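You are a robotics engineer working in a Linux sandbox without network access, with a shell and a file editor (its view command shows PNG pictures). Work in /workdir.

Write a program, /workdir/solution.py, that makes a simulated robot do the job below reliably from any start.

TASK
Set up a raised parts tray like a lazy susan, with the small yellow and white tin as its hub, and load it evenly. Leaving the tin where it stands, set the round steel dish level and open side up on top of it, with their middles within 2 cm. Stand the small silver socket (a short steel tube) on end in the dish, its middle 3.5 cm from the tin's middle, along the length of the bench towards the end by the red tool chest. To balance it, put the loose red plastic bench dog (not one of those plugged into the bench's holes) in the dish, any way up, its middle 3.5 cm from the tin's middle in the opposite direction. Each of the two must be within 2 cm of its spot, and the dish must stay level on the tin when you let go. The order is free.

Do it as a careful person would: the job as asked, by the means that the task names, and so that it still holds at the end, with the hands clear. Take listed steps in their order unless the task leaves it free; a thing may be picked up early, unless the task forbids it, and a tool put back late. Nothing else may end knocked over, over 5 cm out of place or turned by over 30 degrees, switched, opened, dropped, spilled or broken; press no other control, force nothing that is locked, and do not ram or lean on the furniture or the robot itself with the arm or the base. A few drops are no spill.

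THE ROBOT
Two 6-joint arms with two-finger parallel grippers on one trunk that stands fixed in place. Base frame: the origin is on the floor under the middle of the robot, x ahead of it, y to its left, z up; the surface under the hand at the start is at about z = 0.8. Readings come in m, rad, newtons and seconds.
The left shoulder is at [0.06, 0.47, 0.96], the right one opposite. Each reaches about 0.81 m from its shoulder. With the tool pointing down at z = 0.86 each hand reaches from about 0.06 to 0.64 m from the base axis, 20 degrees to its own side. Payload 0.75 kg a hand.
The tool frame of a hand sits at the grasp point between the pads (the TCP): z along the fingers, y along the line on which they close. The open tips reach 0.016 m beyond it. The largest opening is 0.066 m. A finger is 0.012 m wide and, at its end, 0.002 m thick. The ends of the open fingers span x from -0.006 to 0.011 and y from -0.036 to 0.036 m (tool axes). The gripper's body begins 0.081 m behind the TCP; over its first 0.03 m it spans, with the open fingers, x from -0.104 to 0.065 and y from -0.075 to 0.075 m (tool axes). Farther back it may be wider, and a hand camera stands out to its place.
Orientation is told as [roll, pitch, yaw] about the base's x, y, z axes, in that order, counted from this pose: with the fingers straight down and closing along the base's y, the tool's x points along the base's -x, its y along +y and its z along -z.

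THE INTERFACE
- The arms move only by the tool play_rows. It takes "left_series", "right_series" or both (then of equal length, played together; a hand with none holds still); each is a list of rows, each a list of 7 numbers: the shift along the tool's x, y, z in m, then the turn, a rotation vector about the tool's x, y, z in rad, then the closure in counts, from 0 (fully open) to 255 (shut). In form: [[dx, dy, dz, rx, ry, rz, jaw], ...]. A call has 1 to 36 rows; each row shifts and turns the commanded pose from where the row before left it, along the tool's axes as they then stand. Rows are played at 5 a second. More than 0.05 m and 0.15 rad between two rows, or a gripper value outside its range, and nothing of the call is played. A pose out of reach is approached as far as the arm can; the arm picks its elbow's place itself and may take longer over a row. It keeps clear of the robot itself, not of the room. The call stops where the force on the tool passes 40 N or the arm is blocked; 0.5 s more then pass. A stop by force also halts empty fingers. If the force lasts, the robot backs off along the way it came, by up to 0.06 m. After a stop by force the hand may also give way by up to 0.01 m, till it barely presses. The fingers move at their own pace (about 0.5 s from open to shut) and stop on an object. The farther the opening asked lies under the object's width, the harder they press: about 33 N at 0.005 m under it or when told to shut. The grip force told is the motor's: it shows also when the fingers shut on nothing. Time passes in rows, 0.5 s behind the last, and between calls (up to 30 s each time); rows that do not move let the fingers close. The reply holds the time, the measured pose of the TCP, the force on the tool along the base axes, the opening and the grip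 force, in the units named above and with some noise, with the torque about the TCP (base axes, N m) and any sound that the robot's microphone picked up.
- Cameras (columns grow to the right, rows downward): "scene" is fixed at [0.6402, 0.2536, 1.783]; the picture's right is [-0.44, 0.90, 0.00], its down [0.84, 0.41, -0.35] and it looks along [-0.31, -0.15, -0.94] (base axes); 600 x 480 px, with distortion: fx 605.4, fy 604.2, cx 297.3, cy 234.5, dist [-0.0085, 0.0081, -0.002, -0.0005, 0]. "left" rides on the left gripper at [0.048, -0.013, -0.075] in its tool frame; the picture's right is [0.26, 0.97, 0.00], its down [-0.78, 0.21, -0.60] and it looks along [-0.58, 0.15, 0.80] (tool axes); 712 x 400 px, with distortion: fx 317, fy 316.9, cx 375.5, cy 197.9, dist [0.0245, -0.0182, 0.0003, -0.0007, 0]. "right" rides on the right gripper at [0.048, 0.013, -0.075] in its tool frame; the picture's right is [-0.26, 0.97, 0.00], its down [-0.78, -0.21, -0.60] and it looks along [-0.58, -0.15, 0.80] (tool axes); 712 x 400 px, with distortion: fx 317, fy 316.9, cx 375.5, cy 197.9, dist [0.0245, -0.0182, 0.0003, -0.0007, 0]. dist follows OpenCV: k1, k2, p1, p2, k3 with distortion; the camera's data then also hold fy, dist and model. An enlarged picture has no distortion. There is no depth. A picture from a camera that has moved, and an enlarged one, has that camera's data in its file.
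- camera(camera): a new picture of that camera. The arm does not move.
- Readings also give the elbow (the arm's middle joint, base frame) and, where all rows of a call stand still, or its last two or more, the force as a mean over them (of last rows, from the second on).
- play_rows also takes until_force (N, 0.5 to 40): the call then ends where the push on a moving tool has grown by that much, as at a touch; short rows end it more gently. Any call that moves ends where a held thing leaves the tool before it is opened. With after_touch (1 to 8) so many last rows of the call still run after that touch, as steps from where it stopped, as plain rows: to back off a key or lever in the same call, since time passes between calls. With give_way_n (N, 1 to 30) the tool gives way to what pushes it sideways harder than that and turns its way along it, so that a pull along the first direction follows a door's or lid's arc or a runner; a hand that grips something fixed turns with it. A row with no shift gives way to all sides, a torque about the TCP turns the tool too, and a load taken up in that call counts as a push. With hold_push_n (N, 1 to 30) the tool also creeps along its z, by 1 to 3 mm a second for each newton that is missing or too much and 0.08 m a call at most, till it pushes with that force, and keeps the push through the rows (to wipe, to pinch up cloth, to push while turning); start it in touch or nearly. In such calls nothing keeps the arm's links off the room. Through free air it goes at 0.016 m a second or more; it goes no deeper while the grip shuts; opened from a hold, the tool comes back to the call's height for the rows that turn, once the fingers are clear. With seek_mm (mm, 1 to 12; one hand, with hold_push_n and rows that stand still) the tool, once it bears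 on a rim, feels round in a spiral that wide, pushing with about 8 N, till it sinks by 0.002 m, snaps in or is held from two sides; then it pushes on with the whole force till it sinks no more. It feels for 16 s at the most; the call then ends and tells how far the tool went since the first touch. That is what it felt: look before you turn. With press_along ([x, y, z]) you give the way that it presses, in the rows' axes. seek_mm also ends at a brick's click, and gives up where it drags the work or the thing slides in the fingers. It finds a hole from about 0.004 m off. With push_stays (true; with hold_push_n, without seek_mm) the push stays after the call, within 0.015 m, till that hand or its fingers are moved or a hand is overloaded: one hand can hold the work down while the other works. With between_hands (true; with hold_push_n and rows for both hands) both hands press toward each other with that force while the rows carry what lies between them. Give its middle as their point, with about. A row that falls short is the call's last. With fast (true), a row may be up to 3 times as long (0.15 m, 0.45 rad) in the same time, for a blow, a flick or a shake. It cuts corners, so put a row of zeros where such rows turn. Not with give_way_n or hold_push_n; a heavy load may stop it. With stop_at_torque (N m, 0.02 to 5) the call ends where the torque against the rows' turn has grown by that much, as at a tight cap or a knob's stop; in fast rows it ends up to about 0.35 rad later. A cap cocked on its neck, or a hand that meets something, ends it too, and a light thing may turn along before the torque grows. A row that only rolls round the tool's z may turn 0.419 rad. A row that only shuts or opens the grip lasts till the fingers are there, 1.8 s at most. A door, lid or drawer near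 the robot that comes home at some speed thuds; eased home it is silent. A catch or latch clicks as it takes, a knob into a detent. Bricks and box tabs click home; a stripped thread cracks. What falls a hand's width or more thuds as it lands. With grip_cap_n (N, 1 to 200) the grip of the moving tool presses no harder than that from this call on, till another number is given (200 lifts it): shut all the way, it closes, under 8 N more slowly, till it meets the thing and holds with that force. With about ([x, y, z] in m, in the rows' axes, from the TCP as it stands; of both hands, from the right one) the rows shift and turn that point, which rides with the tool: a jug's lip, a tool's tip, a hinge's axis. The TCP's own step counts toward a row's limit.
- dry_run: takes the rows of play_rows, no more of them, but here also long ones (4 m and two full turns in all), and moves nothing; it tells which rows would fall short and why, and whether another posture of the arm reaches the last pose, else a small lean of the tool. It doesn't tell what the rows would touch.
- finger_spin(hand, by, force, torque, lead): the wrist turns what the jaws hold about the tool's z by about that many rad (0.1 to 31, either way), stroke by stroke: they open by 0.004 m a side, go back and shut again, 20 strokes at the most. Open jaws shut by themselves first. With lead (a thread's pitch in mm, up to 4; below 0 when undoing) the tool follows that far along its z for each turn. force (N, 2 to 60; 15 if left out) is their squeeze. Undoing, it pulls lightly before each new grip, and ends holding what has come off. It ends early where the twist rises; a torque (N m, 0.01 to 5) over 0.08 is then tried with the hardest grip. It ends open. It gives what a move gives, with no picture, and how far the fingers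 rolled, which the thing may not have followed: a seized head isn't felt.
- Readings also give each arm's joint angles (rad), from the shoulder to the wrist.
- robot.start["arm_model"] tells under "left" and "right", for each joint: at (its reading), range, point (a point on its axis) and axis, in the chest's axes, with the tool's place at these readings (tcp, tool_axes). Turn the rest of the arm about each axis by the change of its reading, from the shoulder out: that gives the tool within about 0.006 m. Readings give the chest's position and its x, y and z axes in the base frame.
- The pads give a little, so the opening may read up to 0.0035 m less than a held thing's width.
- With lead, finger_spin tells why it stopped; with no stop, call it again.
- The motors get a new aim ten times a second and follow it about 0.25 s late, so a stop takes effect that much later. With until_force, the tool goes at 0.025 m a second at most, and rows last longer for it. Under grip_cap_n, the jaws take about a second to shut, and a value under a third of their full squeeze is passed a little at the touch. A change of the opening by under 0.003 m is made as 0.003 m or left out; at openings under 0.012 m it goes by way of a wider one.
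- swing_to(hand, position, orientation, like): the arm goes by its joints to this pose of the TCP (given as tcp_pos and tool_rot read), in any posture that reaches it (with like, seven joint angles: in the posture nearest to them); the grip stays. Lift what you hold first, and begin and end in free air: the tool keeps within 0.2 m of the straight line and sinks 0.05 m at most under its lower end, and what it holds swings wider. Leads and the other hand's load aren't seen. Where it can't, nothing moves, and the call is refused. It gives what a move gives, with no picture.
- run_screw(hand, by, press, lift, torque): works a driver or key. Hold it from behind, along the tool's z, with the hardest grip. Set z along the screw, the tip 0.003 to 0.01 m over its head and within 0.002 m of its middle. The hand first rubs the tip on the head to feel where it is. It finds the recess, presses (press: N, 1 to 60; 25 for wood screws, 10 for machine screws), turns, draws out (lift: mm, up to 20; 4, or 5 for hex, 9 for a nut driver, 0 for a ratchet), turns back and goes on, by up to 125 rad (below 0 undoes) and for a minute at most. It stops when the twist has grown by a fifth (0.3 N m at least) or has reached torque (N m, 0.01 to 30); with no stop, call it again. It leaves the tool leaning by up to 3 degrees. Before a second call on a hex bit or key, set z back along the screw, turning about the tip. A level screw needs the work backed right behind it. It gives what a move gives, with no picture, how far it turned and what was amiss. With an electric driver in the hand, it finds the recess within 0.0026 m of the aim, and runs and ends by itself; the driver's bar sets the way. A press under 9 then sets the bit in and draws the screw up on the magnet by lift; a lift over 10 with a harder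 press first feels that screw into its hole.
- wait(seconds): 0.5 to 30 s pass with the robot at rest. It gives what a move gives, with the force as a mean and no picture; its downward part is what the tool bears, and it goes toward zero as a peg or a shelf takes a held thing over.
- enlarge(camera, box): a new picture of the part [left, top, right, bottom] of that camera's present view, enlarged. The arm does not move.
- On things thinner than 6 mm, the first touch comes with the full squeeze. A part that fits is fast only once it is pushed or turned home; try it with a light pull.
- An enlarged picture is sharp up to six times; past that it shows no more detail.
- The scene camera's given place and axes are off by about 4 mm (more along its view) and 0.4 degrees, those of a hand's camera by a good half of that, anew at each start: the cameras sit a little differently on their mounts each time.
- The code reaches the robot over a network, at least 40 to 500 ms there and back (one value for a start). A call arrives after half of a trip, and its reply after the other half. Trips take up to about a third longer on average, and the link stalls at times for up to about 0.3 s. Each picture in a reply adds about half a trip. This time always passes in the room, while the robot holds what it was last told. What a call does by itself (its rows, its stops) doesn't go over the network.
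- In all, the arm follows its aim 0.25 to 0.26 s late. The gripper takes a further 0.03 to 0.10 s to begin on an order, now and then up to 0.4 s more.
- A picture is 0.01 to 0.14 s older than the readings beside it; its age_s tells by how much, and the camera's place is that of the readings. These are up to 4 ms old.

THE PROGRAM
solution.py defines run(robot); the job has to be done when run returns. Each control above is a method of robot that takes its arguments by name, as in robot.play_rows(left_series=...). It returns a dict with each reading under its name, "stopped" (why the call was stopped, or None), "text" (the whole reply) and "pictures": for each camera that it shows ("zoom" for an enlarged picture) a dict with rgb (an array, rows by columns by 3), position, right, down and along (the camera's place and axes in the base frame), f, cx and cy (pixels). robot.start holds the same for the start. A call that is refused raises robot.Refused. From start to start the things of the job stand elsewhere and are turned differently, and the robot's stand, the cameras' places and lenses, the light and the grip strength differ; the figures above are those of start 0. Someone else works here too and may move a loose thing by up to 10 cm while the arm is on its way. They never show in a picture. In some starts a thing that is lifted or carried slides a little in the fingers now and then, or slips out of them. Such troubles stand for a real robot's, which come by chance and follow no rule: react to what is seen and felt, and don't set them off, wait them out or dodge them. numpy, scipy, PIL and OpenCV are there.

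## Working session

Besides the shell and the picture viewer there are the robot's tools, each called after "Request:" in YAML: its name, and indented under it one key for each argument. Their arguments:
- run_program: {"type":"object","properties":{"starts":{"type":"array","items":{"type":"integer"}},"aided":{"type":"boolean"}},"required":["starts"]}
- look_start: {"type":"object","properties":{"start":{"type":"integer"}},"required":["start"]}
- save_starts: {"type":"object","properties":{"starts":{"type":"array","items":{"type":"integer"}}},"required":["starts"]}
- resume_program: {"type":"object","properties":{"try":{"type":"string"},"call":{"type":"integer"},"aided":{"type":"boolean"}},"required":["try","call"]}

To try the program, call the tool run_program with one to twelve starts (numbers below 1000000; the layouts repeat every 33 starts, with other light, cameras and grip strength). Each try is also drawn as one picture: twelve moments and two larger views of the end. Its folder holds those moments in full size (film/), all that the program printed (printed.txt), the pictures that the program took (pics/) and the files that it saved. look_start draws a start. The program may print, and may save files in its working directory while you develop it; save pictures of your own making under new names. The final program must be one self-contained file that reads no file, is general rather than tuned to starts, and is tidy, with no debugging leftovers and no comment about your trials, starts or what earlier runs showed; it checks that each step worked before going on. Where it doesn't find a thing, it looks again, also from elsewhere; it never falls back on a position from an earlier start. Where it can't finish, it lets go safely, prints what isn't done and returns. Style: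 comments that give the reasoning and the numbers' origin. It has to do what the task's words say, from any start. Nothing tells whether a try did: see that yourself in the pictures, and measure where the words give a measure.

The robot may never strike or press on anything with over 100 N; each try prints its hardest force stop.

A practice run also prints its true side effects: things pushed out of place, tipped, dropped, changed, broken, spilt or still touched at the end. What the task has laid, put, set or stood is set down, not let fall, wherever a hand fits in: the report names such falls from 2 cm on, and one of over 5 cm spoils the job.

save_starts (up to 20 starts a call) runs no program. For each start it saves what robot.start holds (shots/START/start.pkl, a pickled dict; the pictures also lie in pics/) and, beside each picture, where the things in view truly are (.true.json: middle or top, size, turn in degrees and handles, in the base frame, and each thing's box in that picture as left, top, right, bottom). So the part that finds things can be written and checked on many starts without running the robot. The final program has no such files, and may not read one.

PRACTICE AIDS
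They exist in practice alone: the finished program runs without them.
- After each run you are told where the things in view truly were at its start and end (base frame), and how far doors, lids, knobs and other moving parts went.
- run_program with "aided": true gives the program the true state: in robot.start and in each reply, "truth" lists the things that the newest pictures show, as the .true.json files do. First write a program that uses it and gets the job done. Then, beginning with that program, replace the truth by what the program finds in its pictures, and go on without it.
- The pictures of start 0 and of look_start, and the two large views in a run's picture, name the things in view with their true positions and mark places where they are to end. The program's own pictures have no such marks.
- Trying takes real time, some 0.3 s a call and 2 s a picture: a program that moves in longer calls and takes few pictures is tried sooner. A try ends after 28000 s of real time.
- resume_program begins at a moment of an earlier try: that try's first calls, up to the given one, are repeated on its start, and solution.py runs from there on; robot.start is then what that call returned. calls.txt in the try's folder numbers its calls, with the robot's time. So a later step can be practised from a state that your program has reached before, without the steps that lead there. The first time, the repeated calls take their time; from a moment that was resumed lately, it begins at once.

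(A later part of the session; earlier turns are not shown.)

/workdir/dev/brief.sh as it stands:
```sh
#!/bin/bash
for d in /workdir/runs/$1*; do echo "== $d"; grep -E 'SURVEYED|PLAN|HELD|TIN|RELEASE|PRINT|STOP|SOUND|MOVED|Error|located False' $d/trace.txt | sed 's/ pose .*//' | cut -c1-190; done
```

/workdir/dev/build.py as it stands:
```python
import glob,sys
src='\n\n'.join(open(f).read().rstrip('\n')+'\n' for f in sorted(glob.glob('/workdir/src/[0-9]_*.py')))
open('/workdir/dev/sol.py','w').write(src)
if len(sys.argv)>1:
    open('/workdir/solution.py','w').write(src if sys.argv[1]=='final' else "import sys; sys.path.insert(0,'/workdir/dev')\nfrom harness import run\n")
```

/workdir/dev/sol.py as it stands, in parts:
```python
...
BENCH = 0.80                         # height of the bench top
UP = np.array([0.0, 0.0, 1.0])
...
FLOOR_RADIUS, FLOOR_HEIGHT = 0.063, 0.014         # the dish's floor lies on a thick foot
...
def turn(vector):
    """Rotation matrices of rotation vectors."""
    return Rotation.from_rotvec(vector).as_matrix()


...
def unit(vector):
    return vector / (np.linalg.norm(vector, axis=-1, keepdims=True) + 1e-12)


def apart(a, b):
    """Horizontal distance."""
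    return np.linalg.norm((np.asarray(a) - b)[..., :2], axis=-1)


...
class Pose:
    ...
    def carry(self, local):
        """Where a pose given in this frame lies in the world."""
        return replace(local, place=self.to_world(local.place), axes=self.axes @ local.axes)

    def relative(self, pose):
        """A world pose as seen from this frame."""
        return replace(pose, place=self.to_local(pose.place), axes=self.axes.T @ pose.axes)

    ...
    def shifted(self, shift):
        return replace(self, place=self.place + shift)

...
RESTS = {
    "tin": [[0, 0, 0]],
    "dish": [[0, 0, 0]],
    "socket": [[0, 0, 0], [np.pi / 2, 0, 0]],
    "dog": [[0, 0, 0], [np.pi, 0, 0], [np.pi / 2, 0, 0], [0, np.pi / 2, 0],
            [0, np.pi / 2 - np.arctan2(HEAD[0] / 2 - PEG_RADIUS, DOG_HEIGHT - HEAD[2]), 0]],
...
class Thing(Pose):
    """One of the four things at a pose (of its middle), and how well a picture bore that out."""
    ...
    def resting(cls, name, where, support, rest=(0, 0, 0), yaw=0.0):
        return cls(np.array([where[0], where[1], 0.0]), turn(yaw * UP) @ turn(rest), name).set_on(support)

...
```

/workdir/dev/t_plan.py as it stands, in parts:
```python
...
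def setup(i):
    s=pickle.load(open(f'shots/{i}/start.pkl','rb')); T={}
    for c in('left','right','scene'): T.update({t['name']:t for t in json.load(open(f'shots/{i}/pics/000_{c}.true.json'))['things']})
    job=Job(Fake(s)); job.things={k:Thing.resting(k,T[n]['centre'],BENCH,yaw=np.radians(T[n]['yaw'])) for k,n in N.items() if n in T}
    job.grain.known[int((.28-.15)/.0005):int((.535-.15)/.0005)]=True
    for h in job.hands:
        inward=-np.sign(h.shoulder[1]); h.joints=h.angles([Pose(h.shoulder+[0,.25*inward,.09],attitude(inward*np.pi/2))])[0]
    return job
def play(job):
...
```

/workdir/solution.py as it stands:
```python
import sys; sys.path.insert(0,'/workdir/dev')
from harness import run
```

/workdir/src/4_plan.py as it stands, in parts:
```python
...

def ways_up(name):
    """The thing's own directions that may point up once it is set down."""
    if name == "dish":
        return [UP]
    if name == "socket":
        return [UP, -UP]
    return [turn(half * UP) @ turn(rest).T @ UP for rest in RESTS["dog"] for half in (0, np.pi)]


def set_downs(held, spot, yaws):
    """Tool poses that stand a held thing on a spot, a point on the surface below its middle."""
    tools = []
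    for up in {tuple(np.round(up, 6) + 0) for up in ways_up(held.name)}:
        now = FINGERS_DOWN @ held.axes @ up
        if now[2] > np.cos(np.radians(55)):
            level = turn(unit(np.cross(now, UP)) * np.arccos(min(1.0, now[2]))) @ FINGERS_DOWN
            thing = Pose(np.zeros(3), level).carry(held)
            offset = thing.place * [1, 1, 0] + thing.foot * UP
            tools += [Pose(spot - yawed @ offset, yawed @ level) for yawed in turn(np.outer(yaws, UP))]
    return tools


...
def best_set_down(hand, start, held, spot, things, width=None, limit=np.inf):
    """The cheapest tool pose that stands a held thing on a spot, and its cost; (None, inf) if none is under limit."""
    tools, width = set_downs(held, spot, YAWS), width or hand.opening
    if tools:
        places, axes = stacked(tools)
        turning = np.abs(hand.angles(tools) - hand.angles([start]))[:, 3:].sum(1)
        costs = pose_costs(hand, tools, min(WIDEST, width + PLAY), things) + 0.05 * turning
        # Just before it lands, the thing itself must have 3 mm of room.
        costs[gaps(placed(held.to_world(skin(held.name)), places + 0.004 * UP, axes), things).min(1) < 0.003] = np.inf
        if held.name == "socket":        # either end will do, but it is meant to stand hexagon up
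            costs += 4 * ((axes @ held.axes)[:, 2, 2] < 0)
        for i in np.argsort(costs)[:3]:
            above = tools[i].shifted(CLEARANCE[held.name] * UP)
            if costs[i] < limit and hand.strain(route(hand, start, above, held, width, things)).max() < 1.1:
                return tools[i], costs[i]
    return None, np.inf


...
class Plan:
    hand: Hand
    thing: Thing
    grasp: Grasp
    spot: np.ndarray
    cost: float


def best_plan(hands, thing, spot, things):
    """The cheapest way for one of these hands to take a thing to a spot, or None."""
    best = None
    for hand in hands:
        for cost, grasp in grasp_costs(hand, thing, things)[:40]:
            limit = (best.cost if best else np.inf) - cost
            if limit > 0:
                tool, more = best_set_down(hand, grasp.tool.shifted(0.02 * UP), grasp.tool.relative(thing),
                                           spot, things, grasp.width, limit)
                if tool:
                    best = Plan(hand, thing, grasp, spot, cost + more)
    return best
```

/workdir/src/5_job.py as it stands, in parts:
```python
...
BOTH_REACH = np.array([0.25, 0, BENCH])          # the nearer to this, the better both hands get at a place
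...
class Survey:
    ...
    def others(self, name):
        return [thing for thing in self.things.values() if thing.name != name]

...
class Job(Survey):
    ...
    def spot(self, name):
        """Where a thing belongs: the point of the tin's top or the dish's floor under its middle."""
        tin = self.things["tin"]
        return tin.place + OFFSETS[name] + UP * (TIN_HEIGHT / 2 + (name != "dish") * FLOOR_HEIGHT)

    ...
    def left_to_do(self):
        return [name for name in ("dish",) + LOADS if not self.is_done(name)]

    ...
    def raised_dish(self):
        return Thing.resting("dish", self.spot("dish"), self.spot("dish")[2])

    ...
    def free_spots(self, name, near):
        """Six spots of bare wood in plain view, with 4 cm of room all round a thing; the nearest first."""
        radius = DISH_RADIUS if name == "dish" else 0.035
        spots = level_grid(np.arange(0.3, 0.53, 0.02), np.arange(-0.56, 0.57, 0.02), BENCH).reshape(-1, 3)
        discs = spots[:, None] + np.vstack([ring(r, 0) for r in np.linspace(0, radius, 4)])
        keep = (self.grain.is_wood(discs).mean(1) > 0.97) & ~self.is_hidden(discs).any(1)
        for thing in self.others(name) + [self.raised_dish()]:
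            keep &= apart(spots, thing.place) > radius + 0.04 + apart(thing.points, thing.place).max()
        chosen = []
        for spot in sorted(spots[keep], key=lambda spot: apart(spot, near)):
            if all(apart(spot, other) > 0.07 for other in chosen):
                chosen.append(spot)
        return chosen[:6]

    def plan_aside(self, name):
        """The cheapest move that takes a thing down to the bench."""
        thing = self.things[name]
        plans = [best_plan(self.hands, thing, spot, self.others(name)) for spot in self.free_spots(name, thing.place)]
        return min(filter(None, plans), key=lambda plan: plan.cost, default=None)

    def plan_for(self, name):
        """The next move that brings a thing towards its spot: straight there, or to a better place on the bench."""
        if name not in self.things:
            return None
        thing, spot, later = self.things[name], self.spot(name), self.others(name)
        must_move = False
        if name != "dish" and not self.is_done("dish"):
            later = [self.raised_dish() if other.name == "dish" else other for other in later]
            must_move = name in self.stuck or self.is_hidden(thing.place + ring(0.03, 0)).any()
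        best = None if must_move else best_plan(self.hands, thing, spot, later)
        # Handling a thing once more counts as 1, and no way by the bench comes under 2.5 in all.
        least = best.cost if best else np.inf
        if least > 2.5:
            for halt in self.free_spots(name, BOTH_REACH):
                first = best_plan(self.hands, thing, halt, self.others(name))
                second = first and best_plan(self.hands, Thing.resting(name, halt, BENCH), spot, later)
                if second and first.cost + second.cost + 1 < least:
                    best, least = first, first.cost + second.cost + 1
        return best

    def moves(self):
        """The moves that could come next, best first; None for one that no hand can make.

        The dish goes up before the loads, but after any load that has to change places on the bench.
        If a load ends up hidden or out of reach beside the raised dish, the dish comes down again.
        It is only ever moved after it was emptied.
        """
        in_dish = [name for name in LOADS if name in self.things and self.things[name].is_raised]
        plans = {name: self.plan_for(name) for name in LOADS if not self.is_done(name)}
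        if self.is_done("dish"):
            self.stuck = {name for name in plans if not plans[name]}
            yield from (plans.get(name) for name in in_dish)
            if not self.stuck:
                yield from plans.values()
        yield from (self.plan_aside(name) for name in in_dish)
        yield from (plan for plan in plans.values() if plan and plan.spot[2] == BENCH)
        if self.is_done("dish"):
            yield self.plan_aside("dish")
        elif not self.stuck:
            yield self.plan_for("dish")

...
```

```bash
cd /workdir && python - <<'E'
p='src/4_plan.py'; s=open(p).read()
old=s[s.index("def ways_up("):s.index("    tools = []\n")]
new='''def ways_up(held):
    """A held thing's own directions that may point up once it is set down."""
    if held.name == "dish":
        return [UP]
    if held.name == "socket":
        return [UP, unit(-held.axes[2] * [1, 1, 0])]         # standing, or lying with the hand above it
    return [turn(half * UP) @ turn(rest).T @ UP for rest in RESTS["dog"] for half in (0, np.pi)]


def set_downs(held, spot, yaws):
    """Tool poses that put a held thing on a spot, a point on the surface below its middle."""
'''
s=s.replace(old,new).replace("ways_up(held.name)}","ways_up(held)}")
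s=s.replace('''        if held.name == "socket":        # either end will do, but it is meant to stand hexagon up
            costs += 4 * ((axes @ held.axes)[:, 2, 2] < 0)
''','''        if held.name == "socket":
            # A fallen socket is stood up by a hand that comes from its hexagon's side. Where none
            # can, it is first laid on the bench with that end towards the shoulder.
            hexagon = (axes @ held.axes)[:, :, 2]
            laying = np.inf if spot[2] > BENCH else 10 + 4 * hexagon @ unit(spot - hand.shoulder)
            costs += np.where(hexagon[:, 2] > 0.5, 0, laying)
''')
open(p,'w').write(s)
p='src/5_job.py'; s=open(p).read()
s=s.replace('''        must_move = False
        if name != "dish"''','''        # A fallen socket is stood up on the bench, where it is easy to take again if it topples.
        must_move = name == "socket" and thing.lean > 0.5
        if name != "dish"''').replace("            must_move = name in self.stuck","            must_move |= name in self.stuck")
open(p,'w').write(s)
E
python dev/build.py stub
cat > /tmp/a.py <<'E'
import sys; sys.path.insert(0,'/workdir/dev')
from t_plan import *
for pl in ([.5,-.27],[.36,-.1]):
  for yaw in np.arange(6)*np.pi/3:
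    job=setup(6); job.things['socket']=Thing.resting('socket',pl,BENCH,RESTS['socket'][1],yaw); job.things['dish']=job.raised_dish(); print(play(job),job.things['socket'].axes[2,2].round())
print('in dish')
for r in(.02,.04,.052):
  for a,yaw in ((1,0),(2,1),(4,4+np.pi/2),(5,3)):
    job=setup(6); d=job.things['dish']=job.raised_dish(); job.things['socket']=Thing.resting('socket',d.place+r*np.array([np.cos(a),np.sin(a),0]),d.foot+FLOOR_HEIGHT,RESTS['socket'][1],yaw); print(r,play(job),job.things['socket'].axes[2,2].round())
E
python /tmp/a.py | sed 's/ s[0-9.-]*>t/>/g; s/ s[0-9]\.[0-9]//g' | cut -c1-170
```

```text
 | socket r 6.9 t10>10 HALT [0.32 0.  ] | socket r 6.7 t10>10 HALT [0.32 0.  ] | socket r 6.7 t10>10 HALT [0.32 0.  ] | socket r 6.7 t10>10 HALT [0.32 0.  ] | socket r 6.
 | socket r 7.0 t10>10 HALT [0.32 0.  ] | socket r 6.7 t10>10 HALT [0.32 0.  ] | socket r 6.7 t10>10 HALT [0.32 0.  ] | socket r 6.7 t10>10 HALT [0.32 0.  ] | socket r 6.
 | socket r 9.0 t20>20 HALT [ 0.32 -0.08] | socket r 8.3 t15>15 HALT [ 0.32 -0.08] | socket r 8.3 t15>15 HALT [ 0.32 -0.08] | socket r 8.3 t15>15 HALT [ 0.32 -0.08] | soc
 | socket r 6.9 t 0> 0 HALT [0.32 0.  ] | socket r 6.7 t10>10 HALT [0.32 0.  ] | socket r 6.7 t10>10 HALT [0.32 0.  ] | socket r 6.7 t10>10 HALT [0.32 0.  ] | socket r 6.
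 | socket r 6.8 t 0> 0 HALT [0.32 0.  ] | socket r 6.7 t10>10 HALT [0.32 0.  ] | socket r 6.7 t10>10 HALT [0.32 0.  ] | socket r 6.7 t10>10 HALT [0.32 0.  ] | socket r 6.
 | socket r 7.3 t20>20 HALT [0.32 0.  ] | socket r 6.7 t10>10 HALT [0.32 0.  ] | socket r 6.7 t10>10 HALT [0.32 0.  ] | socket r 6.7 t10>10 HALT [0.32 0.  ] | socket r 6.
 | dish r 0.9 t20>20 HALT [0.38 0.06] | socket r 6.4 t52>38 HALT [ 0.32 -0.16] | dish r 0.9 t20>20 | socket r 0.9 t10>10 | dog r 0.8 t10>10 4s 1.0
 | socket r 8.8 t20>20 HALT [ 0.32 -0.08] | socket r 8.3 t15>15 HALT [ 0.32 -0.08] | socket r 8.3 t15>15 HALT [ 0.32 -0.08] | socket r 8.3 t15>15 HALT [ 0.32 -0.08] | soc
 | socket r 9.0 t20>20 HALT [ 0.32 -0.08] | socket r 8.3 t15>15 HALT [ 0.32 -0.08] | socket r 8.3 t15>15 HALT [ 0.32 -0.08] | socket r 8.3 t15>15 HALT [ 0.32 -0.08] | soc
 | dish r 0.9 t20>20 HALT [0.38 0.06] | socket r 7.1 t 0> 0 HALT [ 0.32 -0.08] | socket r 6.7 t 0> 0 HALT [ 0.32 -0.08] | socket r 6.7 t 0> 0 HALT [ 0.32 -0.08] | socket 
 | socket r 7.3 t20>20 HALT [0.32 0.  ] | socket r 6.7 t10>10 HALT [0.32 0.  ] | socket r 6.7 t10>10 HALT [0.32 0.  ] | socket r 6.7 t10>10 HALT [0.32 0.  ] | socket r 6.
 | socket r 7.4 t20>20 HALT [0.32 0.  ] | socket r 6.7 t10>10 HALT [0.32 0.  ] | socket r 6.7 t10>10 HALT [0.32 0.  ] | socket r 6.7 t10>10 HALT [0.32 0.  ] | socket r 6.
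in dish
0.02  | socket r 3.9 t45>45 HALT [0.38 0.04] | socket r 1.1 t20>20 | dog r 0.8 t10>10 2s 1.0
0.02  | socket r 9.0 t15>15 HALT [ 0.32 -0.08] | socket r 8.3 t15>15 HALT [ 0.32 -0.08] | socket r 8.3 t15>15 HALT [ 0.32 -0.08] | socket r 8.3 t15>15 HALT [ 0.32 -0.08] 
0.02  | socket r 6.8 t10>10 HALT [0.32 0.  ] | socket r 6.7 t10>10 HALT [0.32 0.  ] | socket r 6.7 t10>10 HALT [0.32 0.  ] | socket r 6.7 t10>10 HALT [0.32 0.  ] | socket
0.02  | socket r 7.6 t 0> 0 HALT [0.32 0.  ] | socket r 6.7 t10>10 HALT [0.32 0.  ] | socket r 6.7 t10>10 HALT [0.32 0.  ] | socket r 6.7 t10>10 HALT [0.32 0.  ] | socket
0.04  | socket r 7.5 t20>20 HALT [0.32 0.  ] | socket r 6.7 t10>10 HALT [0.32 0.  ] | socket r 6.7 t10>10 HALT [0.32 0.  ] | socket r 6.7 t10>10 HALT [0.32 0.  ] | socket
0.04  | dish r 0.9 t20>20 HALT [0.38 0.06] | socket r 8.6 t30>30 HALT [ 0.38 -0.3 ] | socket r 6.7 t 0> 0 HALT [ 0.32 -0.08] | socket r 6.7 t 0> 0 HALT [ 0.32 -0.08] | so
0.04  | socket r 6.8 t 0> 0 HALT [0.32 0.  ] | socket r 6.7 t10>10 HALT [0.32 0.  ] | socket r 6.7 t10>10 HALT [0.32 0.  ] | socket r 6.7 t10>10 HALT [0.32 0.  ] | socket
0.04  | socket r 7.5 t 0> 0 HALT [0.32 0.  ] | socket r 6.7 t10>10 HALT [0.32 0.  ] | socket r 6.7 t10>10 HALT [0.32 0.  ] | socket r 6.7 t10>10 HALT [0.32 0.  ] | socket
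0.052  | dish r 0.9 t20>20 HALT [0.38 0.06] | socket r 3.8 t45>45 HALT [ 0.42 -0.26] | dish r 0.9 t20>20 | socket r 0.9 t10>10 | dog r 0.8 t10>10 6s 1.0
0.052  | dish r 0.9 t20>20 HALT [0.38 0.06] | socket r 8.9 t30>30 HALT [ 0.38 -0.3 ] | socket r 6.7 t 0> 0 HALT [ 0.32 -0.08] | socket r 6.7 t 0> 0 HALT [ 0.32 -0.08] | s
0.052  | dish r 0.9 t20>20 HALT [0.38 0.06] | socket r 6.7 t 0> 0 HALT [ 0.32 -0.08] | socket r 6.7 t 0> 0 HALT [ 0.32 -0.08] | socket r 6.7 t 0> 0 HALT [ 0.32 -0.08] | s
0.052  | dish r 0.9 t20>20 HALT [0.38 0.06] | socket r 7.2 t 0> 0 HALT [ 0.5  -0.26] | socket r 6.7 t 0> 0 HALT [ 0.32 -0.08] | socket r 6.7 t 0> 0 HALT [ 0.32 -0.08] | s
```

```bash
cd /workdir && python - <<'E'
p='src/4_plan.py'; s=open(p).read()
s=s.replace('''    spot: np.ndarray
    cost: float
''','''    spot: np.ndarray
    result: Thing                    # how the thing will rest there
    cost: float
''')
old=s[s.index("                tool, more = best_set_down("):]
new='''                held = grasp.tool.relative(thing)
                tool, more = best_set_down(hand, grasp.tool.shifted(0.02 * UP), held, spot, things, grasp.width, limit)
                if tool:
                    best = Plan(hand, thing, grasp, spot, tool.carry(held), cost + more)
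    return best
'''
s=s.replace(old,new)
open(p,'w').write(s)
p='src/5_job.py'; s=open(p).read()
s=s.replace('''        # A fallen socket is stood up on the bench, where it is easy to take again if it topples.
        must_move = name == "socket" and thing.lean > 0.5
''','''        must_move = False
''').replace("must_move |= name","must_move = name")
s=s.replace("best_plan(self.hands, Thing.resting(name, halt, BENCH), spot, later)","best_plan(self.hands, first.result, spot, later)")
open(p,'w').write(s)
E
python dev/build.py stub
cat > dev/t_lying.py <<'E'
import sys; sys.path.insert(0,'/workdir/dev')
from t_plan import *
rng=np.random.default_rng(int(sys.argv[1]))
for i in map(int,sys.argv[2:]):
  for where in('bench','dish'):
    job=setup(i); d=job.things['dish']=job.raised_dish(); yaw=rng.random()*6.28
    if where=='bench':
        while True:
            p=d.place+rng.uniform(-.25,.25,3)
            if .3<p[0]<.52 and apart(p,d.place)>.12 and p[1]<d.place[1] and apart(p,job.things['dog'].place)>.06: break
        z=BENCH
    else: a=rng.random()*6.28; p=d.place+rng.uniform(.01,.045)*np.array([np.cos(a),np.sin(a),0]); z=d.foot+FLOOR_HEIGHT
    job.things['socket']=Thing.resting('socket',p,z,RESTS['socket'][1],yaw); o=play(job)
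    print(i,where,'OK' if not job.left_to_do() else 'FAIL',o,flush=True)
E
(python dev/t_lying.py 1 0 1 2 3 4 5 6 7 8 9 >/tmp/p1 & python dev/t_lying.py 2 10 11 12 13 14 15 16 17 18 19 > /tmp/p2; wait); cat /tmp/p1 /tmp/p2 | sed 's/ s[0-9.-]*>t/>/g; s/ s-\?[0-9]\.[0-9]//g; s/HALT \[[^]]*\]/H/g; s/socket/S/g' | cut -c1-150
```

```text
0 bench OK  | dish l 0.9 t20>20 H | S r 7.7 t10>10 H | dish l 0.9 t20>20 | S r 4.7 t36>54 | dog r 1.5 t20>20 4s
0 dish OK  | S l 16.4 t28>28 H | S r 4.1 t36>54 | dog r 1.5 t20>20 3s
1 bench OK  | dish l 0.9 t20>20 H | S r 9.4 t20>20 H | dog l 0.8 t10>10 H | dish l 0.9 t20>20 | S r 4.4 t36>54 | dog l 0.9 t10>10 7s
1 dish OK  | S l 6.9 t 0> 0 H | S l 16.7 t30>30 H | S r 4.1 t45>45 | dog r 1.6 t20>20 4s
2 bench FAIL  | dish l 0.9 t20>20 H | no hand can make the next move 2s
2 dish OK  | S l 4.0 t45>45 H | S l 0.7 t 0> 0 | dog r 1.0 t10>10 2s
3 bench OK  | S r 4.1 t36>54 | dog r 2.1 t28>28 1s
3 dish OK  | S r 10.2 t28>28 H | S r 4.1 t36>54 | dog r 2.1 t28>28 3s
4 bench OK  | S r 4.6 t36>54 | dog r 1.1 t10>10 1s
4 dish FAIL  | S l 8.1 t 0> 0 H | dish l 0.9 t20>20 H | no hand can make the next move 5s
5 bench OK  | dish r 0.9 t20>20 H | S r 7.8 t20>20 H | dish r 0.9 t20>20 | S r 4.3 t36>54 | dog r 0.7 t 0> 0 5s
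5 dish OK  | S r 4.7 t36>54 | dog r 0.7 t 0> 0 1s
6 bench OK  | S r 4.2 t36>54 | dog r 0.8 t10>10 1s
6 dish OK  | S r 8.6 t15>15 H | dish r 0.9 t20>20 H | S r 6.2 t52>38 H | dish r 0.9 t20>20 | S r 0.9 t10>10 | dog r 0.8 t10>10 6s
7 bench OK  | S r 8.4 t15>15 H | S r 4.1 t36>54 | dog r 1.3 t20>20 2s
7 dish OK  | S r 4.5 t36>54 | dog r 1.3 t20>20 2s
8 bench OK  | S r 4.0 t45>45 | dog r 0.9 t10>10 1s
8 dish OK  | S l 11.3 t30>30 H | S l 5.5 t52>38 | dog r 0.9 t10>10 4s
9 bench OK  | S r 4.1 t36>54 | dog r 2.3 t28>28 2s
9 dish OK  | S l 17.2 t36>36 H | S r 4.1 t36>54 | dog r 2.3 t28>28 4s
10 bench OK  | dish l 0.9 t20>20 H | S r 7.2 t10>10 H | dish l 0.9 t20>20 | S r 4.9 t36>54 | dog r 0.8 t10>10 4s
10 dish FAIL  | S l 6.9 t 0> 0 H | dish r 0.9 t20>20 H | no hand can make the next move 3s
11 bench OK  | S r 10.3 t30>30 H | S r 4.1 t45>45 | dog r 0.7 t10>10 1s
11 dish OK  | S l 4.0 t45>45 H | S l 0.7 t10>10 | dog r 0.7 t10>10 2s
12 bench OK  | S r 4.2 t36>54 | dog r 0.6 t 0> 0 2s
12 dish OK  | S r 7.7 t15>15 H | S r 4.1 t36>54 | dog r 0.6 t 0> 0 3s
13 bench OK  | S r 4.1 t36>54 | dog r 2.3 t30>30 2s
13 dish OK  | S l 15.9 t28>28 H | S r 4.2 t36>54 | dog r 2.3 t30>30 4s
14 bench OK  | S r 4.1 t45>45 | dog r 1.4 t20>20 1s
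14 dish FAIL  | S l 6.8 t10>10 H | dish l 0.9 t20>20 H | no hand can make the next move 3s
15 bench OK  | S r 7.4 t10>10 H | S r 4.6 t36>54 | dog r 0.7 t 0> 0 2s
15 dish OK  | S r 7.5 t10>10 H | S r 4.6 t36>54 | dog r 0.7 t 0> 0 2s
16 bench FAIL  | dish l 0.9 t20>20 H | no hand can make the next move 2s
16 dish OK  | S r 8.3 t10>10 H | S r 4.2 t36>54 | dog r 1.1 t15>15 3s
17 bench OK  | S r 7.7 t15>15 H | S r 4.1 t36>54 | dog r 0.9 t10>10 4s
17 dish OK  | S r 7.8 t 0> 0 H | S r 4.3 t36>54 | dog r 0.9 t10>10 2s
18 bench OK  | dish r 0.9 t20>20 H | S r 16.4 t28>28 H | dish r 0.9 t20>20 | S l 5.7 t52>38 | dog r 0.7 t 0> 0 7s
18 dish OK  | S r 4.2 t36>54 | dog r 0.7 t 0> 0 1s
19 bench OK  | S r 12.8 t20>20 H | S l 4.1 t36>54 | dog l 1.4 t20>20 2s
19 dish OK  | S l 4.5 t36>54 | dog l 1.4 t20>20 2s
```

```bash
cd /workdir && python - <<'E'
p='src/5_job.py'; s=open(p).read()
s=s.replace('"""Six spots of bare wood in plain view, with 4 cm of room all round a thing; the nearest first."""','"""Spots of bare wood in plain view, 7 cm apart and with 4 cm of room round a thing; the nearest first."""')
s=s.replace("        return chosen[:6]\n","        return chosen\n")
s=s.replace("for spot in self.free_spots(name, thing.place)]","for spot in self.free_spots(name, thing.place)[:10]]")
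old=s[s.index("        if least > 2.5:\n"):s.index("    def moves(self):")]
new='''        for tried, halt in enumerate(self.free_spots(name, BOTH_REACH)):
            if best and (least < 2.5 or tried >= 6):
                break
            first = best_plan(self.hands, thing, halt, self.others(name))
            second = first and best_plan(self.hands, first.result, spot, later)
            if second and first.cost + second.cost + 1 < least:
                best, least = first, first.cost + second.cost + 1
        return best

'''
s=s.replace(old,new)
open(p,'w').write(s)
E
python dev/build.py stub
(python dev/t_lying.py 1 0 1 2 3 4 5 6 7 8 9 >/tmp/p1 & python dev/t_lying.py 2 10 11 12 13 14 15 16 17 18 19 > /tmp/p2; wait); cat /tmp/p1 /tmp/p2 | sed 's/ s[0-9.-]*>t/>/g; s/ s-\?[0-9]\.[0-9]//g; s/HALT \[[^]]*\]/H/g; s/socket/S/g' | grep -E 'FAIL|dish [lr]'| cut -c1-150
(python dev/t_plan.py 0 1 2 3 4 5 6 7 8 9 > /tmp/p1 &  python dev/t_plan.py 10 11 12 13 14 15 16 17 18 19 > /tmp/p2; wait); cat /tmp/p1 /tmp/p2 | grep -c 'no hand'
```

```text
0 bench OK  | dish l 0.9 t20>20 H | S r 7.7 t10>10 H | dish l 0.9 t20>20 | S r 4.7 t36>54 | dog r 1.5 t20>20 7s
1 bench OK  | dish l 0.9 t20>20 H | S r 9.4 t20>20 H | dog l 0.8 t10>10 H | dish l 0.9 t20>20 | S r 4.4 t36>54 | dog l 0.9 t10>10 9s
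2 bench FAIL  | dish l 0.9 t20>20 H | no hand can make the next move 6s
5 bench OK  | dish r 0.9 t20>20 H | S r 7.8 t20>20 H | dish r 0.9 t20>20 | S r 4.3 t36>54 | dog r 0.7 t 0> 0 7s
14 dish FAIL  | S l 6.8 t10>10 H | dish l 0.9 t20>20 H | no hand can make the next move 8s
16 bench FAIL  | dish l 0.9 t20>20 H | no hand can make the next move 5s
18 bench OK  | dish r 0.9 t20>20 H | S r 16.4 t28>28 H | dish r 0.9 t20>20 | S l 5.7 t52>38 | dog r 0.7 t 0> 0 11s
0
```

Request:
run_program:
  starts: [2,6,8,10,11,12,74,34,51,48]
  aided: true

```text
start 2: the program ran to its end; ended at 670 s after 358 calls; force stops 0; side effects: none; picture: runs/017_start2/film.png
truly, at the start (base frame, m): steel parts dish middle [0.434, 0.326, 0.821], turned -11.0 degrees; small wax polish tin middle [0.335, 0.044, 0.836], turned -90.0 degrees; thirteen millimetre socket middle [0.491, -0.207, 0.814], turned 2.0 degrees; bench dog middle [0.453, -0.124, 0.82], turned -46.0 degrees; left vice crank middle [0.353, -0.001, 0.739], turned to 0.0 degrees (shut -144.0, open 4680.0); marker cap middle [0.605, 0.215, 0.81], turned 5.0 degrees; marker pen middle [0.6, 0.266, 0.809], turned 5.0 degrees; vice jaw middle [0.676, -0.317, 0.789], slid to 0.0 (shut -0.002, open 0.065)
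truly, at the end (base frame, m): steel parts dish middle [0.333, 0.042, 0.893], turned -19.0 degrees; small wax polish tin middle [0.335, 0.043, 0.836], turned -90.0 degrees; thirteen millimetre socket middle [0.335, 0.08, 0.9], turned -106.0 degrees; bench dog middle [0.336, 0.01, 0.899], turned -1.0 degrees
truly, parts that move: left vice crank turns from -144 (shut) to 4680 (open) degrees: 0 at the start, 0 to 0 on the way, 0 at the end; vice jaw slides from -2 (shut) to 65 (open) mm: 0 at the start, 0 to 0 on the way, 0 at the end
Setback: the dog is not where it was.
Setback: the socket has slipped out.
Setback: the left hand cannot set the socket down.
Setback: the left hand cannot set the socket down.
The dish is on the tin, with the socket and the dog at their spots.
sim 666s real 1588s cpu 141s pics 134

start 6: the program ran to its end; ended at 772 s after 372 calls; force stops 0; side effects: none; picture: runs/017_start6/film.png
truly, at the start (base frame, m): steel parts dish middle [0.496, 0.214, 0.821], turned 59.0 degrees; small wax polish tin middle [0.47, -0.112, 0.836], turned -90.0 degrees; thirteen millimetre socket middle [0.531, -0.298, 0.814], turned 77.0 degrees; bench dog middle [0.549, -0.362, 0.82], turned -10.0 degrees; left vice crank middle [0.403, -0.001, 0.739], turned to 0.0 degrees (shut -144.0, open 4680.0); marker cap middle [0.655, 0.215, 0.81], turned 5.0 degrees; marker pen middle [0.65, 0.266, 0.809], turned 5.0 degrees
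truly, at the end (base frame, m): steel parts dish middle [0.472, -0.11, 0.893], turned -22.0 degrees; small wax polish tin middle [0.471, -0.111, 0.836], turned -91.0 degrees; thirteen millimetre socket middle [0.472, -0.073, 0.9], turned -45.0 degrees; bench dog middle [0.472, -0.146, 0.899], turned 179.0 degrees
truly, parts that move: left vice crank turns from -144 (shut) to 4680 (open) degrees: 0 at the start, 0 to 0 on the way, 0 at the end; vice jaw slides from -2 (shut) to 65 (open) mm: 0 at the start, 0 to 0 on the way, 0 at the end; right vice crank turns from -144 (shut) to 4680 (open) degrees: 0 at the start, 0 to 0 on the way, 0 at the end
Setback: the left hand cannot take the dish.
Setback: the right hand's picture does not match the bench.
Setback: the socket has slipped out.
The dish is on the tin, with the socket and the dog at their spots.
sim 769s real 1673s cpu 161s pics 149

start 8: the simulator could not run this start; take another

start 10: the program ran to its end; ended at 918 s after 490 calls; force stops 0; side effects: none; picture: runs/017_start10/film.png
truly, at the start (base frame, m): steel parts dish middle [0.352, 0.265, 0.821], turned 65.0 degrees; small wax polish tin middle [0.322, 0.019, 0.836], turned -90.0 degrees; thirteen millimetre socket middle [0.458, -0.225, 0.814], turned 157.0 degrees; bench dog middle [0.397, -0.091, 0.82], turned -70.0 degrees; left vice crank middle [0.353, 0.049, 0.739], turned to 0.0 degrees (shut -144.0, open 4680.0); marker cap middle [0.605, 0.265, 0.81], turned 5.0 degrees; marker pen middle [0.6, 0.316, 0.809], turned 5.0 degrees; vice jaw middle [0.676, -0.267, 0.789], slid to 0.0 (shut -0.002, open 0.065)
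truly, at the end (base frame, m): steel parts dish middle [0.52, 0.193, 0.821], turned 51.0 degrees; small wax polish tin middle [0.323, 0.015, 0.836], turned -90.0 degrees; thirteen millimetre socket middle [0.458, -0.225, 0.814], turned 157.0 degrees; bench dog middle [0.356, -0.205, 0.813], turned -75.0 degrees
truly, parts that move: left vice crank turns from -144 (shut) to 4680 (open) degrees: 0 at the start, 0 to 0 on the way, 0 at the end; vice jaw slides from -2 (shut) to 65 (open) mm: 0 at the start, 0 to 0 on the way, 0 at the end; right vice crank turns from -144 (shut) to 4680 (open) degrees: 0 at the start, 0 to 0 on the way, 0 at the end
Setback: the dog is not where it was.
Setback: the right arm was stopped: stopped in row 1 (right hand): the held thing left the tool; the commanded pose is now the measured one.
Not done: the dish and the socket and the dog.
sim 915s real 1905s cpu 200s pics 187

start 11: the program ran to its end; ended at 390 s after 198 calls; force stops 0; side effects: none; picture: runs/017_start11/film.png
truly, at the start (base frame, m): steel parts dish middle [0.472, 0.164, 0.821], turned -2.0 degrees; small wax polish tin middle [0.329, -0.002, 0.836], turned -90.0 degrees; thirteen millimetre socket middle [0.52, -0.194, 0.814], turned -66.0 degrees; bench dog middle [0.41, -0.163, 0.82], turned -115.0 degrees; left vice crank middle [0.353, -0.051, 0.739], turned to 0.0 degrees (shut -144.0, open 4680.0); marker cap middle [0.605, 0.165, 0.81], turned 5.0 degrees; vice jaw middle [0.676, -0.367, 0.789], slid to 0.0 (shut -0.002, open 0.065); marker pen middle [0.6, 0.216, 0.809], turned 5.0 degrees
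truly, at the end (base frame, m): steel parts dish middle [0.335, 0.0, 0.893], turned -20.0 degrees; small wax polish tin middle [0.329, -0.004, 0.836], turned -90.0 degrees; thirteen millimetre socket middle [0.329, 0.034, 0.9], turned -45.0 degrees; bench dog middle [0.328, -0.037, 0.899], turned 0.0 degrees
truly, parts that move: left vice crank turns from -144 (shut) to 4680 (open) degrees: 0 at the start, 0 to 0 on the way, 0 at the end; vice jaw slides from -2 (shut) to 65 (open) mm: 0 at the start, 0 to 0 on the way, 0 at the end
Setback: the dish has slipped out.
Setback: the dog is not where it was.
Setback: the right arm was stopped: stopped in row 1 (right hand): the held thing left the tool; the commanded pose is now the measured one.
The dish is on the tin, with the socket and the dog at their spots.
sim 386s real 1151s cpu 91s pics 85

start 12: the simulator could not run this start; take another

start 74: the program ran to its end; ended at 833 s after 354 calls; force stops 0; side effects: none; picture: runs/017_start74/film.png
truly, at the start (base frame, m): steel parts dish middle [0.46, 0.098, 0.821], turned 14.0 degrees; small wax polish tin middle [0.405, -0.046, 0.836], turned -90.0 degrees; thirteen millimetre socket middle [0.486, -0.226, 0.814], turned 4.0 degrees; bench dog middle [0.355, -0.269, 0.82], turned 168.0 degrees; left vice crank middle [0.353, 0.049, 0.739], turned to 0.0 degrees (shut -144.0, open 4680.0)
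truly, at the end (base frame, m): steel parts dish middle [0.408, -0.047, 0.893], turned 46.0 degrees; small wax polish tin middle [0.406, -0.046, 0.836], turned -92.0 degrees; thirteen millimetre socket middle [0.409, -0.005, 0.9], turned -46.0 degrees; bench dog middle [0.406, -0.083, 0.906], turned -150.0 degrees
truly, parts that move: left vice crank turns from -144 (shut) to 4680 (open) degrees: 0 at the start, 0 to 0 on the way, 0 at the end; vice jaw slides from -2 (shut) to 65 (open) mm: 0 at the start, 0 to 0 on the way, 0 at the end; right vice crank turns from -144 (shut) to 4680 (open) degrees: 0 at the start, 0 to 0 on the way, 0 at the end
Setback: the socket has slipped out.
The dish is on the tin, with the socket and the dog at their spots.
sim 827s real 1730s cpu 154s pics 130

start 34: the program ran to its end; ended at 542 s after 266 calls; force stops 0; side effects: none; picture: runs/017_start34/film.png
truly, at the start (base frame, m): steel parts dish middle [0.379, 0.393, 0.821], turned 94.0 degrees; small wax polish tin middle [0.339, 0.086, 0.836], turned -90.0 degrees; thirteen millimetre socket middle [0.522, 0.047, 0.814], turned 140.0 degrees; bench dog middle [0.361, -0.023, 0.82], turned 149.0 degrees; left vice crank middle [0.353, -0.051, 0.739], turned to 0.0 degrees (shut -144.0, open 4680.0); marker pen middle [0.6, 0.216, 0.809], turned 5.0 degrees; sanding block middle [0.625, 0.355, 0.815], turned -82.0 degrees; marker cap middle [0.605, 0.165, 0.81], turned 5.0 degrees
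truly, at the end (base frame, m): steel parts dish middle [0.341, 0.088, 0.893], turned 18.0 degrees; small wax polish tin middle [0.339, 0.085, 0.836], turned -89.0 degrees; thirteen millimetre socket middle [0.34, 0.118, 0.9], turned -114.0 degrees; bench dog middle [0.341, 0.049, 0.908], turned 60.0 degrees
truly, parts that move: left vice crank turns from -144 (shut) to 4680 (open) degrees: 0 at the start, 0 to 0 on the way, 0 at the end; vice jaw slides from -2 (shut) to 65 (open) mm: 0 at the start, 0 to 0 on the way, 0 at the end
Setback: the dog is not where it was.
The dish is on the tin, with the socket and the dog at their spots.
sim 537s real 1426s cpu 119s pics 109

start 51: the simulator could not run this start; take another

start 48: the simulator could not run this start; take another
```

```bash
cd /workdir; free -m; nproc; ls runs | grep 017; for s in 8 12 51 48; do ls runs/017_start$s 2>/dev/null | tr '\n' ' '; tail -n 2 runs/017_start$s/trace.txt 2>/dev/null | cut -c1-150; done; dev/brief.sh 017_start10 | grep -vE 'located False' | sed 's/| true.*err/err/' | cut -c1-165
```

```text
               total        used        free      shared  buff/cache   available
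Mem:            3984         338        3673          13         193        3646
Swap:              0           0           0
2
017_start10
017_start11
017_start12
017_start2
017_start34
017_start48
017_start51
017_start6
017_start74
017_start8
pics printed.txt sol_used.txt solution.py trace.txt [ 43.7 c37 p22]   rest socket fit 1.11 at [ 478.1 -226.1  814. ] foot 800.0 lean 0.0 | true d [-7.9 -0.1  0. ] foot 800 tilt 0
[ 43.7 c37 p22] SURVEYED dish 0.77 [-0.7  0.2  0. ] tin 0.62 [-0.  0.  0.] dog 0.99 [ 1.1 -1.2  0.5] socket 1.11 [ 1.1 -0.4  0. ]
pics printed.txt sol_used.txt solution.py trace.txt [ 31.5 c25 p15]  look right located False pose [365.9  60.4 846.9] jump [0. 0. 0.] 0.0deg errors [  6.6  -0.1  -1.7 -36.9 -24.8  19.2  -3.7   4.2  -1.
[ 31.5 c26 p16]   fit dish fit 0.59 at [402.9 121.1 832.9] foot 811.3 lean 0.5 | true d [ 3.9  3.1 -3.1] foot 814 tilt 1 moved [-0.1  0.3 -1. ] 1.6
pics printed.txt sol_used.txt solution.py trace.txt [ 28.2 c17 p12]  jaw left 26 -> 26.0 force 0.1 shift [ 0.5 -0.5  0.5]
[ 30.1 c18 p12]  follow left n 4 to [413.4 199.2 890.7] err [ 0.1  0.8 -1.1] 0.1deg q [-0.47, 0.53, 1.54, -0.47, 1.02, 0.02] sag [0, 0, 0, 0, 0, 0]
pics printed.txt sol_used.txt solution.py trace.txt [ 24.1 c25 p21]  look right located True pose [ 463.9 -303.1  967.5] jump [12.5 -3.4 -0.9] 3.9deg errors [  4.9   4.5  -1.6 -60.4   3.7 -13.7   8.8   
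[ 32.0 c26 p21]  follow right n 29 to [  59.8 -220.2 1050.1] err [ 0.5 -0.4 -0.3] 0.2deg q [1.6, -0.19, 1.79, 0.06, 1.53, 0.05] sag [0, 0, 0, 0, 0, 0]
== /workdir/runs/017_start10
[  3.7 c13 p11] SURVEYED dish 0.76 [-1.1 -0.6  0. ] tin 0.83 [0. 0. 0.] dog 0.99 [-0.5  0.3  0.5] socket 1.11 [0.1 2.4 0. ]
[  3.7 c13 p11] PLAN dish left cost 0.92 spot [323.5  23.1 872. ] tilt 20 width 0.002
[ 29.2 c27 p17]   HELD dish [  2.1 -61.1  37. ] lean 1 width 2.4 err [ 1.6 -0.3  0.5] tilt 1 foot 0.814
[ 33.5 c30 p19]   HELD dish [  2.7 -61.8  39.7] lean 0 width 2.4 err [0.6 0.5 2.9] tilt 1 foot 0.903
[ 38.5 c34 p22]   HELD dish [  1.6 -60.9  38.2] lean 1 width 2.4 err [0.5 0.  1.5] tilt 1 foot 0.919
[ 58.1 c45 p23] RELEASE dish foot over support -3.3
[ 69.0 c52 p26] SURVEYED tin 0.83 [-1.  2.  0.] dish 0.74 [ 0.  -0.4  0.8] dog 0.99 [-0.5  0.2  0.5] socket 1.14 [0.  2.4 0. ]
[ 87.2 c57 p27] TIN moved [0. 0. 0.] fit 0.83 err [-1.  2.  0.]
[ 87.2 c57 p27] PLAN dish left cost 0.87 spot [520. 200. 800.] tilt 20 width 0.002
[120.3 c71 p33]   HELD dish [  1.9 -60.8  35.9] lean 2 width 2.4 err [ 0.3 -0.1  1.6] tilt 0 foot 0.887
[125.7 c74 p35]   HELD dish [  2.9 -60.9  35.6] lean 0 width 2.4 err [ 1.6 -0.5 -0.3] tilt 1 foot 0.912
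[132.4 c77 p37]   HELD dish [  1.8 -60.7  35.4] lean 1 width 2.4 err [ 1.3 -0.  -0.6] tilt 1 foot 0.844
[149.0 c87 p38] RELEASE dish foot over support -0.8
[163.4 c96 p42] SURVEYED dish 0.82 [-1.4  0.8  0.5] tin 0.84 [-0.1  0.3  0. ] dog 0.99 [-0.5  0.3  0.5] socket 1.13 [0.  2.4 0. ]
[163.4 c96 p42] PLAN dog right cost 0.60 spot [ 420. -140.  800.] tilt 0 width 0.027
[184.1 c101 p43] MOVED bench dog [0.397, -0.091, 0.82] -> [0.411, -0.082, 0.822] tilt 14 since pic 43
[184.1 c102 p44] MOVED bench dog [0.411, -0.082, 0.822] -> [0.451, -0.058, 0.82] tilt 74 since pic 43
[184.1 c102 p44] PRINT Setback: the dog is not where it was.
[188.0 c103 p44] MOVED bench dog [0.451, -0.058, 0.82] -> [0.442, -0.068, 0.814] tilt 90 since pic 44
[194.3 c109 p48] SURVEYED dish 0.81 [-1.6  0.8  0.5] tin 0.84 [-0.1  0.3  0. ] dog 1.03 [-0.4  1.4 -0.5] socket 1.14 [0.1 2.4 0. ]
[194.3 c109 p48] PLAN dog right cost 0.93 spot [ 360. -200.  800.] tilt 10 width 0.044
[230.1 c124 p53]   HELD dog [-8.4 -0.3 14.9] lean 87 width 44.1 err [-0.6  0.7  2.5] tilt 90 foot 0.823
[234.4 c126 p54]   HELD dog [ 1.  -1.  43.6] lean 72 width 44.1 err [-0.8  1.9  0.7] tilt 85 foot 0.798
[237.5 c127 p54] STOPPED stopped in row 1 (right hand): the held thing left the tool; the commanded
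[237.5 c127 p54] PRINT Setback: the right arm was stopped: stopped in row 1 (right hand): the held thing left the tool; the commanded
[246.3 c134 p58] SURVEYED dish 0.82 [-1.6  0.8  0.5] tin 0.84 [-0.1  0.3  0. ] dog 1.03 [ 0.2  1.7 -0.5] socket 1.14 [0.1 2.4 0. ]
[246.3 c134 p58] PLAN dog right cost 0.78 spot [ 360. -200.  800.] tilt 0 width 0.044
[278.2 c147 p63]   HELD dog [-11.4  -0.5   7.6] lean 89 width 44.0 err [-1.4  1.2  2.3] tilt 90 foot 0.824
[280.9 c149 p64]   HELD dog [-12.   -0.7   8.8] lean 88 width 44.0 err [-2.1  1.1  3.1] tilt 90 foot 0.836
[285.4 c151 p65]   HELD dog [-12.2  -0.7   9. ] lean 90 width 44.0 err [-3.3  1.4  4.1] tilt 93 foot 0.825
[301.9 c162 p66] RELEASE dog foot over support -3.8
[313.8 c171 p70] SURVEYED dish 0.82 [-1.6  0.8  0.5] tin 0.84 [-0.1  0.3  0. ] dog 0.94 [0.5 1.9 0.8] socket 1.13 [0.1 2.4 0. ]
[313.8 c171 p70] PLAN dish left cost 0.87 spot [324.4  22.4 872. ] tilt 20 width 0.002
[347.1 c185 p76]   HELD dish [ -1.2 -61.   34.7] lean 2 width 3.5 err [ 1.3 -0.1  0.1] tilt 2 foot 0.813
[353.6 c188 p78]   HELD dish [ -2.9 -61.1  37.8] lean 5 width 2.9 err [ 0.8 -0.   2.1] tilt 5 foot 0.905
[360.0 c192 p81]   HELD dish [ -2.3 -61.1  37. ] lean 2 width 2.9 err [ 0.  -0.5 -0.2] tilt 1 foot 0.917
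[378.5 c203 p82] RELEASE dish foot over support -1.4
[389.7 c210 p85] SURVEYED tin 0.84 [-1.1  1.3  0. ] dish 0.74 [-0.4 -0.7  1. ] dog 0.93 [-0.   1.9  0.8] socket 1.13 [0.  2.4 0. ]
[406.8 c215 p86] TIN moved [0. 0. 0.] fit 0.84 err [-1.1  1.3  0. ]
[406.8 c215 p86] PLAN dish left cost 0.87 spot [520. 200. 800.] tilt 20 width 0.002
[435.8 c226 p90] MOVED steel parts dish [0.325, 0.016, 0.893] -> [0.318, 0.02, 0.895] tilt 3 since pic 90
[437.3 c229 p92]   HELD dish [  8.4 -61.1  37.5] lean 3 width 2.5 err [-0.4 -0.   1.3] tilt 2 foot 0.887
[443.0 c232 p94]   HELD dish [  8.7 -61.4  37.8] lean 1 width 2.5 err [ 1.  -0.4  0.4] tilt 1 foot 0.914
[449.7 c235 p96]   HELD dish [  8.2 -60.9  36.9] lean 1 width 2.5 err [1.3 0.2 0.2] tilt 1 foot 0.844
[466.1 c245 p97] RELEASE dish foot over support 1.3
[480.8 c254 p101] SURVEYED dish 0.82 [-1.3  0.2  0.3] tin 0.81 [0.1 0.6 0. ] dog 0.93 [0.5 1.9 0.8] socket 1.14 [0.1 2.4 0. ]
[480.8 c254 p101] PLAN dog right cost 0.77 spot [ 360. -200.  800.] tilt 0 width 0.044
[510.8 c267 p106]   HELD dog [-10.3  -0.3  12.9] lean 89 width 44.0 err [-2.9  1.4  3.4] tilt 90 foot 0.821
[513.5 c269 p107]   HELD dog [-10.4  -0.5  13.4] lean 87 width 44.0 err [-2.9  1.1  4.1] tilt 90 foot 0.832
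[516.6 c271 p108]   HELD dog [-10.3  -0.4  13.2] lean 90 width 44.0 err [-3.1  1.8  3.8] tilt 93 foot 0.827
[531.9 c281 p109] RELEASE dog foot over support -2.6
[544.1 c290 p113] SURVEYED dish 0.82 [-1.3  0.   0.3] tin 0.82 [0.1 0.6 0. ] dog 0.94 [0.5 1.5 0.8] socket 1.14 [0.1 2.4 0. ]
[544.1 c290 p113] PLAN dish left cost 0.86 spot [322.5  22.7 872. ] tilt 20 width 0.002
[571.4 c304 p119]   HELD dish [-0.3 60.9 36.8] lean 2 width 3.6 err [ 0.4 -1.3 -0.7] tilt 2 foot 0.812
[577.4 c307 p121]   HELD dish [-0.7 60.5 36.4] lean 2 width 3.6 err [ 0.5 -1.9 -0.2] tilt 1 foot 0.902
[584.6 c311 p124]   HELD dish [-1.  60.2 37.6] lean 0 width 3.6 err [-0.2 -0.5 -1. ] tilt 1 foot 0.914
[601.3 c321 p125] RELEASE dish foot over support -0.9
[610.6 c328 p128] SURVEYED tin 0.82 [-0.9  1.6  0. ] dish 0.74 [-0.5 -0.1  1.2] dog 0.94 [0.6 1.6 0.8] socket 1.14 [0.  2.4 0. ]
[627.0 c333 p129] TIN moved [0. 0. 0.] fit 0.82 err [-0.9  1.6  0. ]
[627.0 c333 p129] PLAN dish left cost 0.87 spot [520. 200. 800.] tilt 20 width 0.002
[657.5 c347 p135]   HELD dish [ -0.6 -60.8  36.8] lean 1 width 2.4 err [-0.2  0.5  1.6] tilt 1 foot 0.886
[663.1 c350 p137]   HELD dish [ -0.4 -60.6  36.5] lean 1 width 2.4 err [ 1.2 -0.   0.2] tilt 1 foot 0.916
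[669.0 c353 p139]   HELD dish [ -0.5 -60.5  36.4] lean 0 width 2.4 err [ 2.1 -0.6  0.3] tilt 1 foot 0.842
[683.5 c361 p140] RELEASE dish foot over support 4.5
[698.4 c370 p144] SURVEYED dish 0.82 [-1.6  0.7  0.2] tin 0.83 [0.  0.5 0. ] dog 0.94 [0.7 1.9 0.8] socket 1.14 [0.  2.4 0. ]
[698.4 c370 p144] PLAN dog right cost 0.77 spot [ 360. -200.  800.] tilt 0 width 0.044
[727.7 c383 p149]   HELD dog [-11.2  -0.7  11.5] lean 88 width 44.0 err [-3.   1.1  2.5] tilt 90 foot 0.823
[730.2 c385 p150]   HELD dog [-11.2  -0.6  11.9] lean 88 width 44.0 err [-3.4  1.1  2.7] tilt 90 foot 0.832
[733.4 c387 p151]   HELD dog [-11.4  -0.7  12.3] lean 90 width 44.0 err [-2.9  1.   3.1] tilt 92 foot 0.826
[748.6 c398 p152] RELEASE dog foot over support -2.2
[761.0 c407 p156] SURVEYED dish 0.83 [-1.6  0.6  0.2] tin 0.83 [0.1 0.5 0. ] dog 0.96 [1.1 1.7 0.6] socket 1.14 [0.  2.4 0. ]
[761.0 c407 p156] PLAN dish left cost 0.86 spot [323.5  21.6 872. ] tilt 20 width 0.002
[787.4 c418 p160] MOVED steel parts dish [0.518, 0.194, 0.821] -> [0.514, 0.198, 0.823] tilt 2 since pic 160
[789.0 c421 p162]   HELD dish [ 9.2 60.6 35.8] lean 1 width 2.4 err [ 1.5 -1.4  0.1] tilt 1 foot 0.814
[795.1 c424 p164]   HELD dish [ 8.4 59.8 34.8] lean 2 width 2.4 err [-0.2 -2.  -0.3] tilt 1 foot 0.903
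[801.2 c428 p167]   HELD dish [ 9.3 59.4 37. ] lean 2 width 2.4 err [-0.2 -1.5  0.8] tilt 1 foot 0.914
[819.9 c439 p168] RELEASE dish foot over support -3.4
[829.5 c446 p171] SURVEYED tin 0.83 [0.1 0.5 0. ] dish 0.73 [-0.3 -0.4  0.8] dog 0.95 [0.7 1.8 0.6] socket 1.13 [0.1 2.3 0. ]
[844.9 c451 p172] TIN moved [0. 0. 0.] fit 0.83 err [0.1 0.5 0. ]
[844.9 c451 p172] PLAN dish left cost 0.85 spot [520. 200. 800.] tilt 20 width 0.002
[871.5 c462 p176] MOVED steel parts dish [0.324, 0.018, 0.893] -> [0.328, 0.015, 0.894] tilt 2 since pic 176
[872.9 c465 p178]   HELD dish [ -4.7 -60.9  36. ] lean 3 width 2.8 err [ 0.4  0.5 -0.3] tilt 3 foot 0.885
[878.3 c468 p180]   HELD dish [ -4.  -61.   37.3] lean 1 width 2.8 err [ 1.2 -0.7  0.6] tilt 2 foot 0.912
[884.5 c471 p182]   HELD dish [ -4.  -60.7  37.3] lean 1 width 2.8 err [ 1.9 -0.1  0.1] tilt 1 foot 0.84
[900.6 c481 p183] RELEASE dish foot over support 3.5
[914.8 c490 p187] SURVEYED dish 0.81 [-1.6  0.5  0.5] tin 0.84 [0.1 0.3 0. ] dog 0.95 [0.9 1.7 0.6] socket 1.13 [0.  2.4 0. ]
[914.8 c490 p187] PRINT Not done: the dish and the socket and the dog.
```

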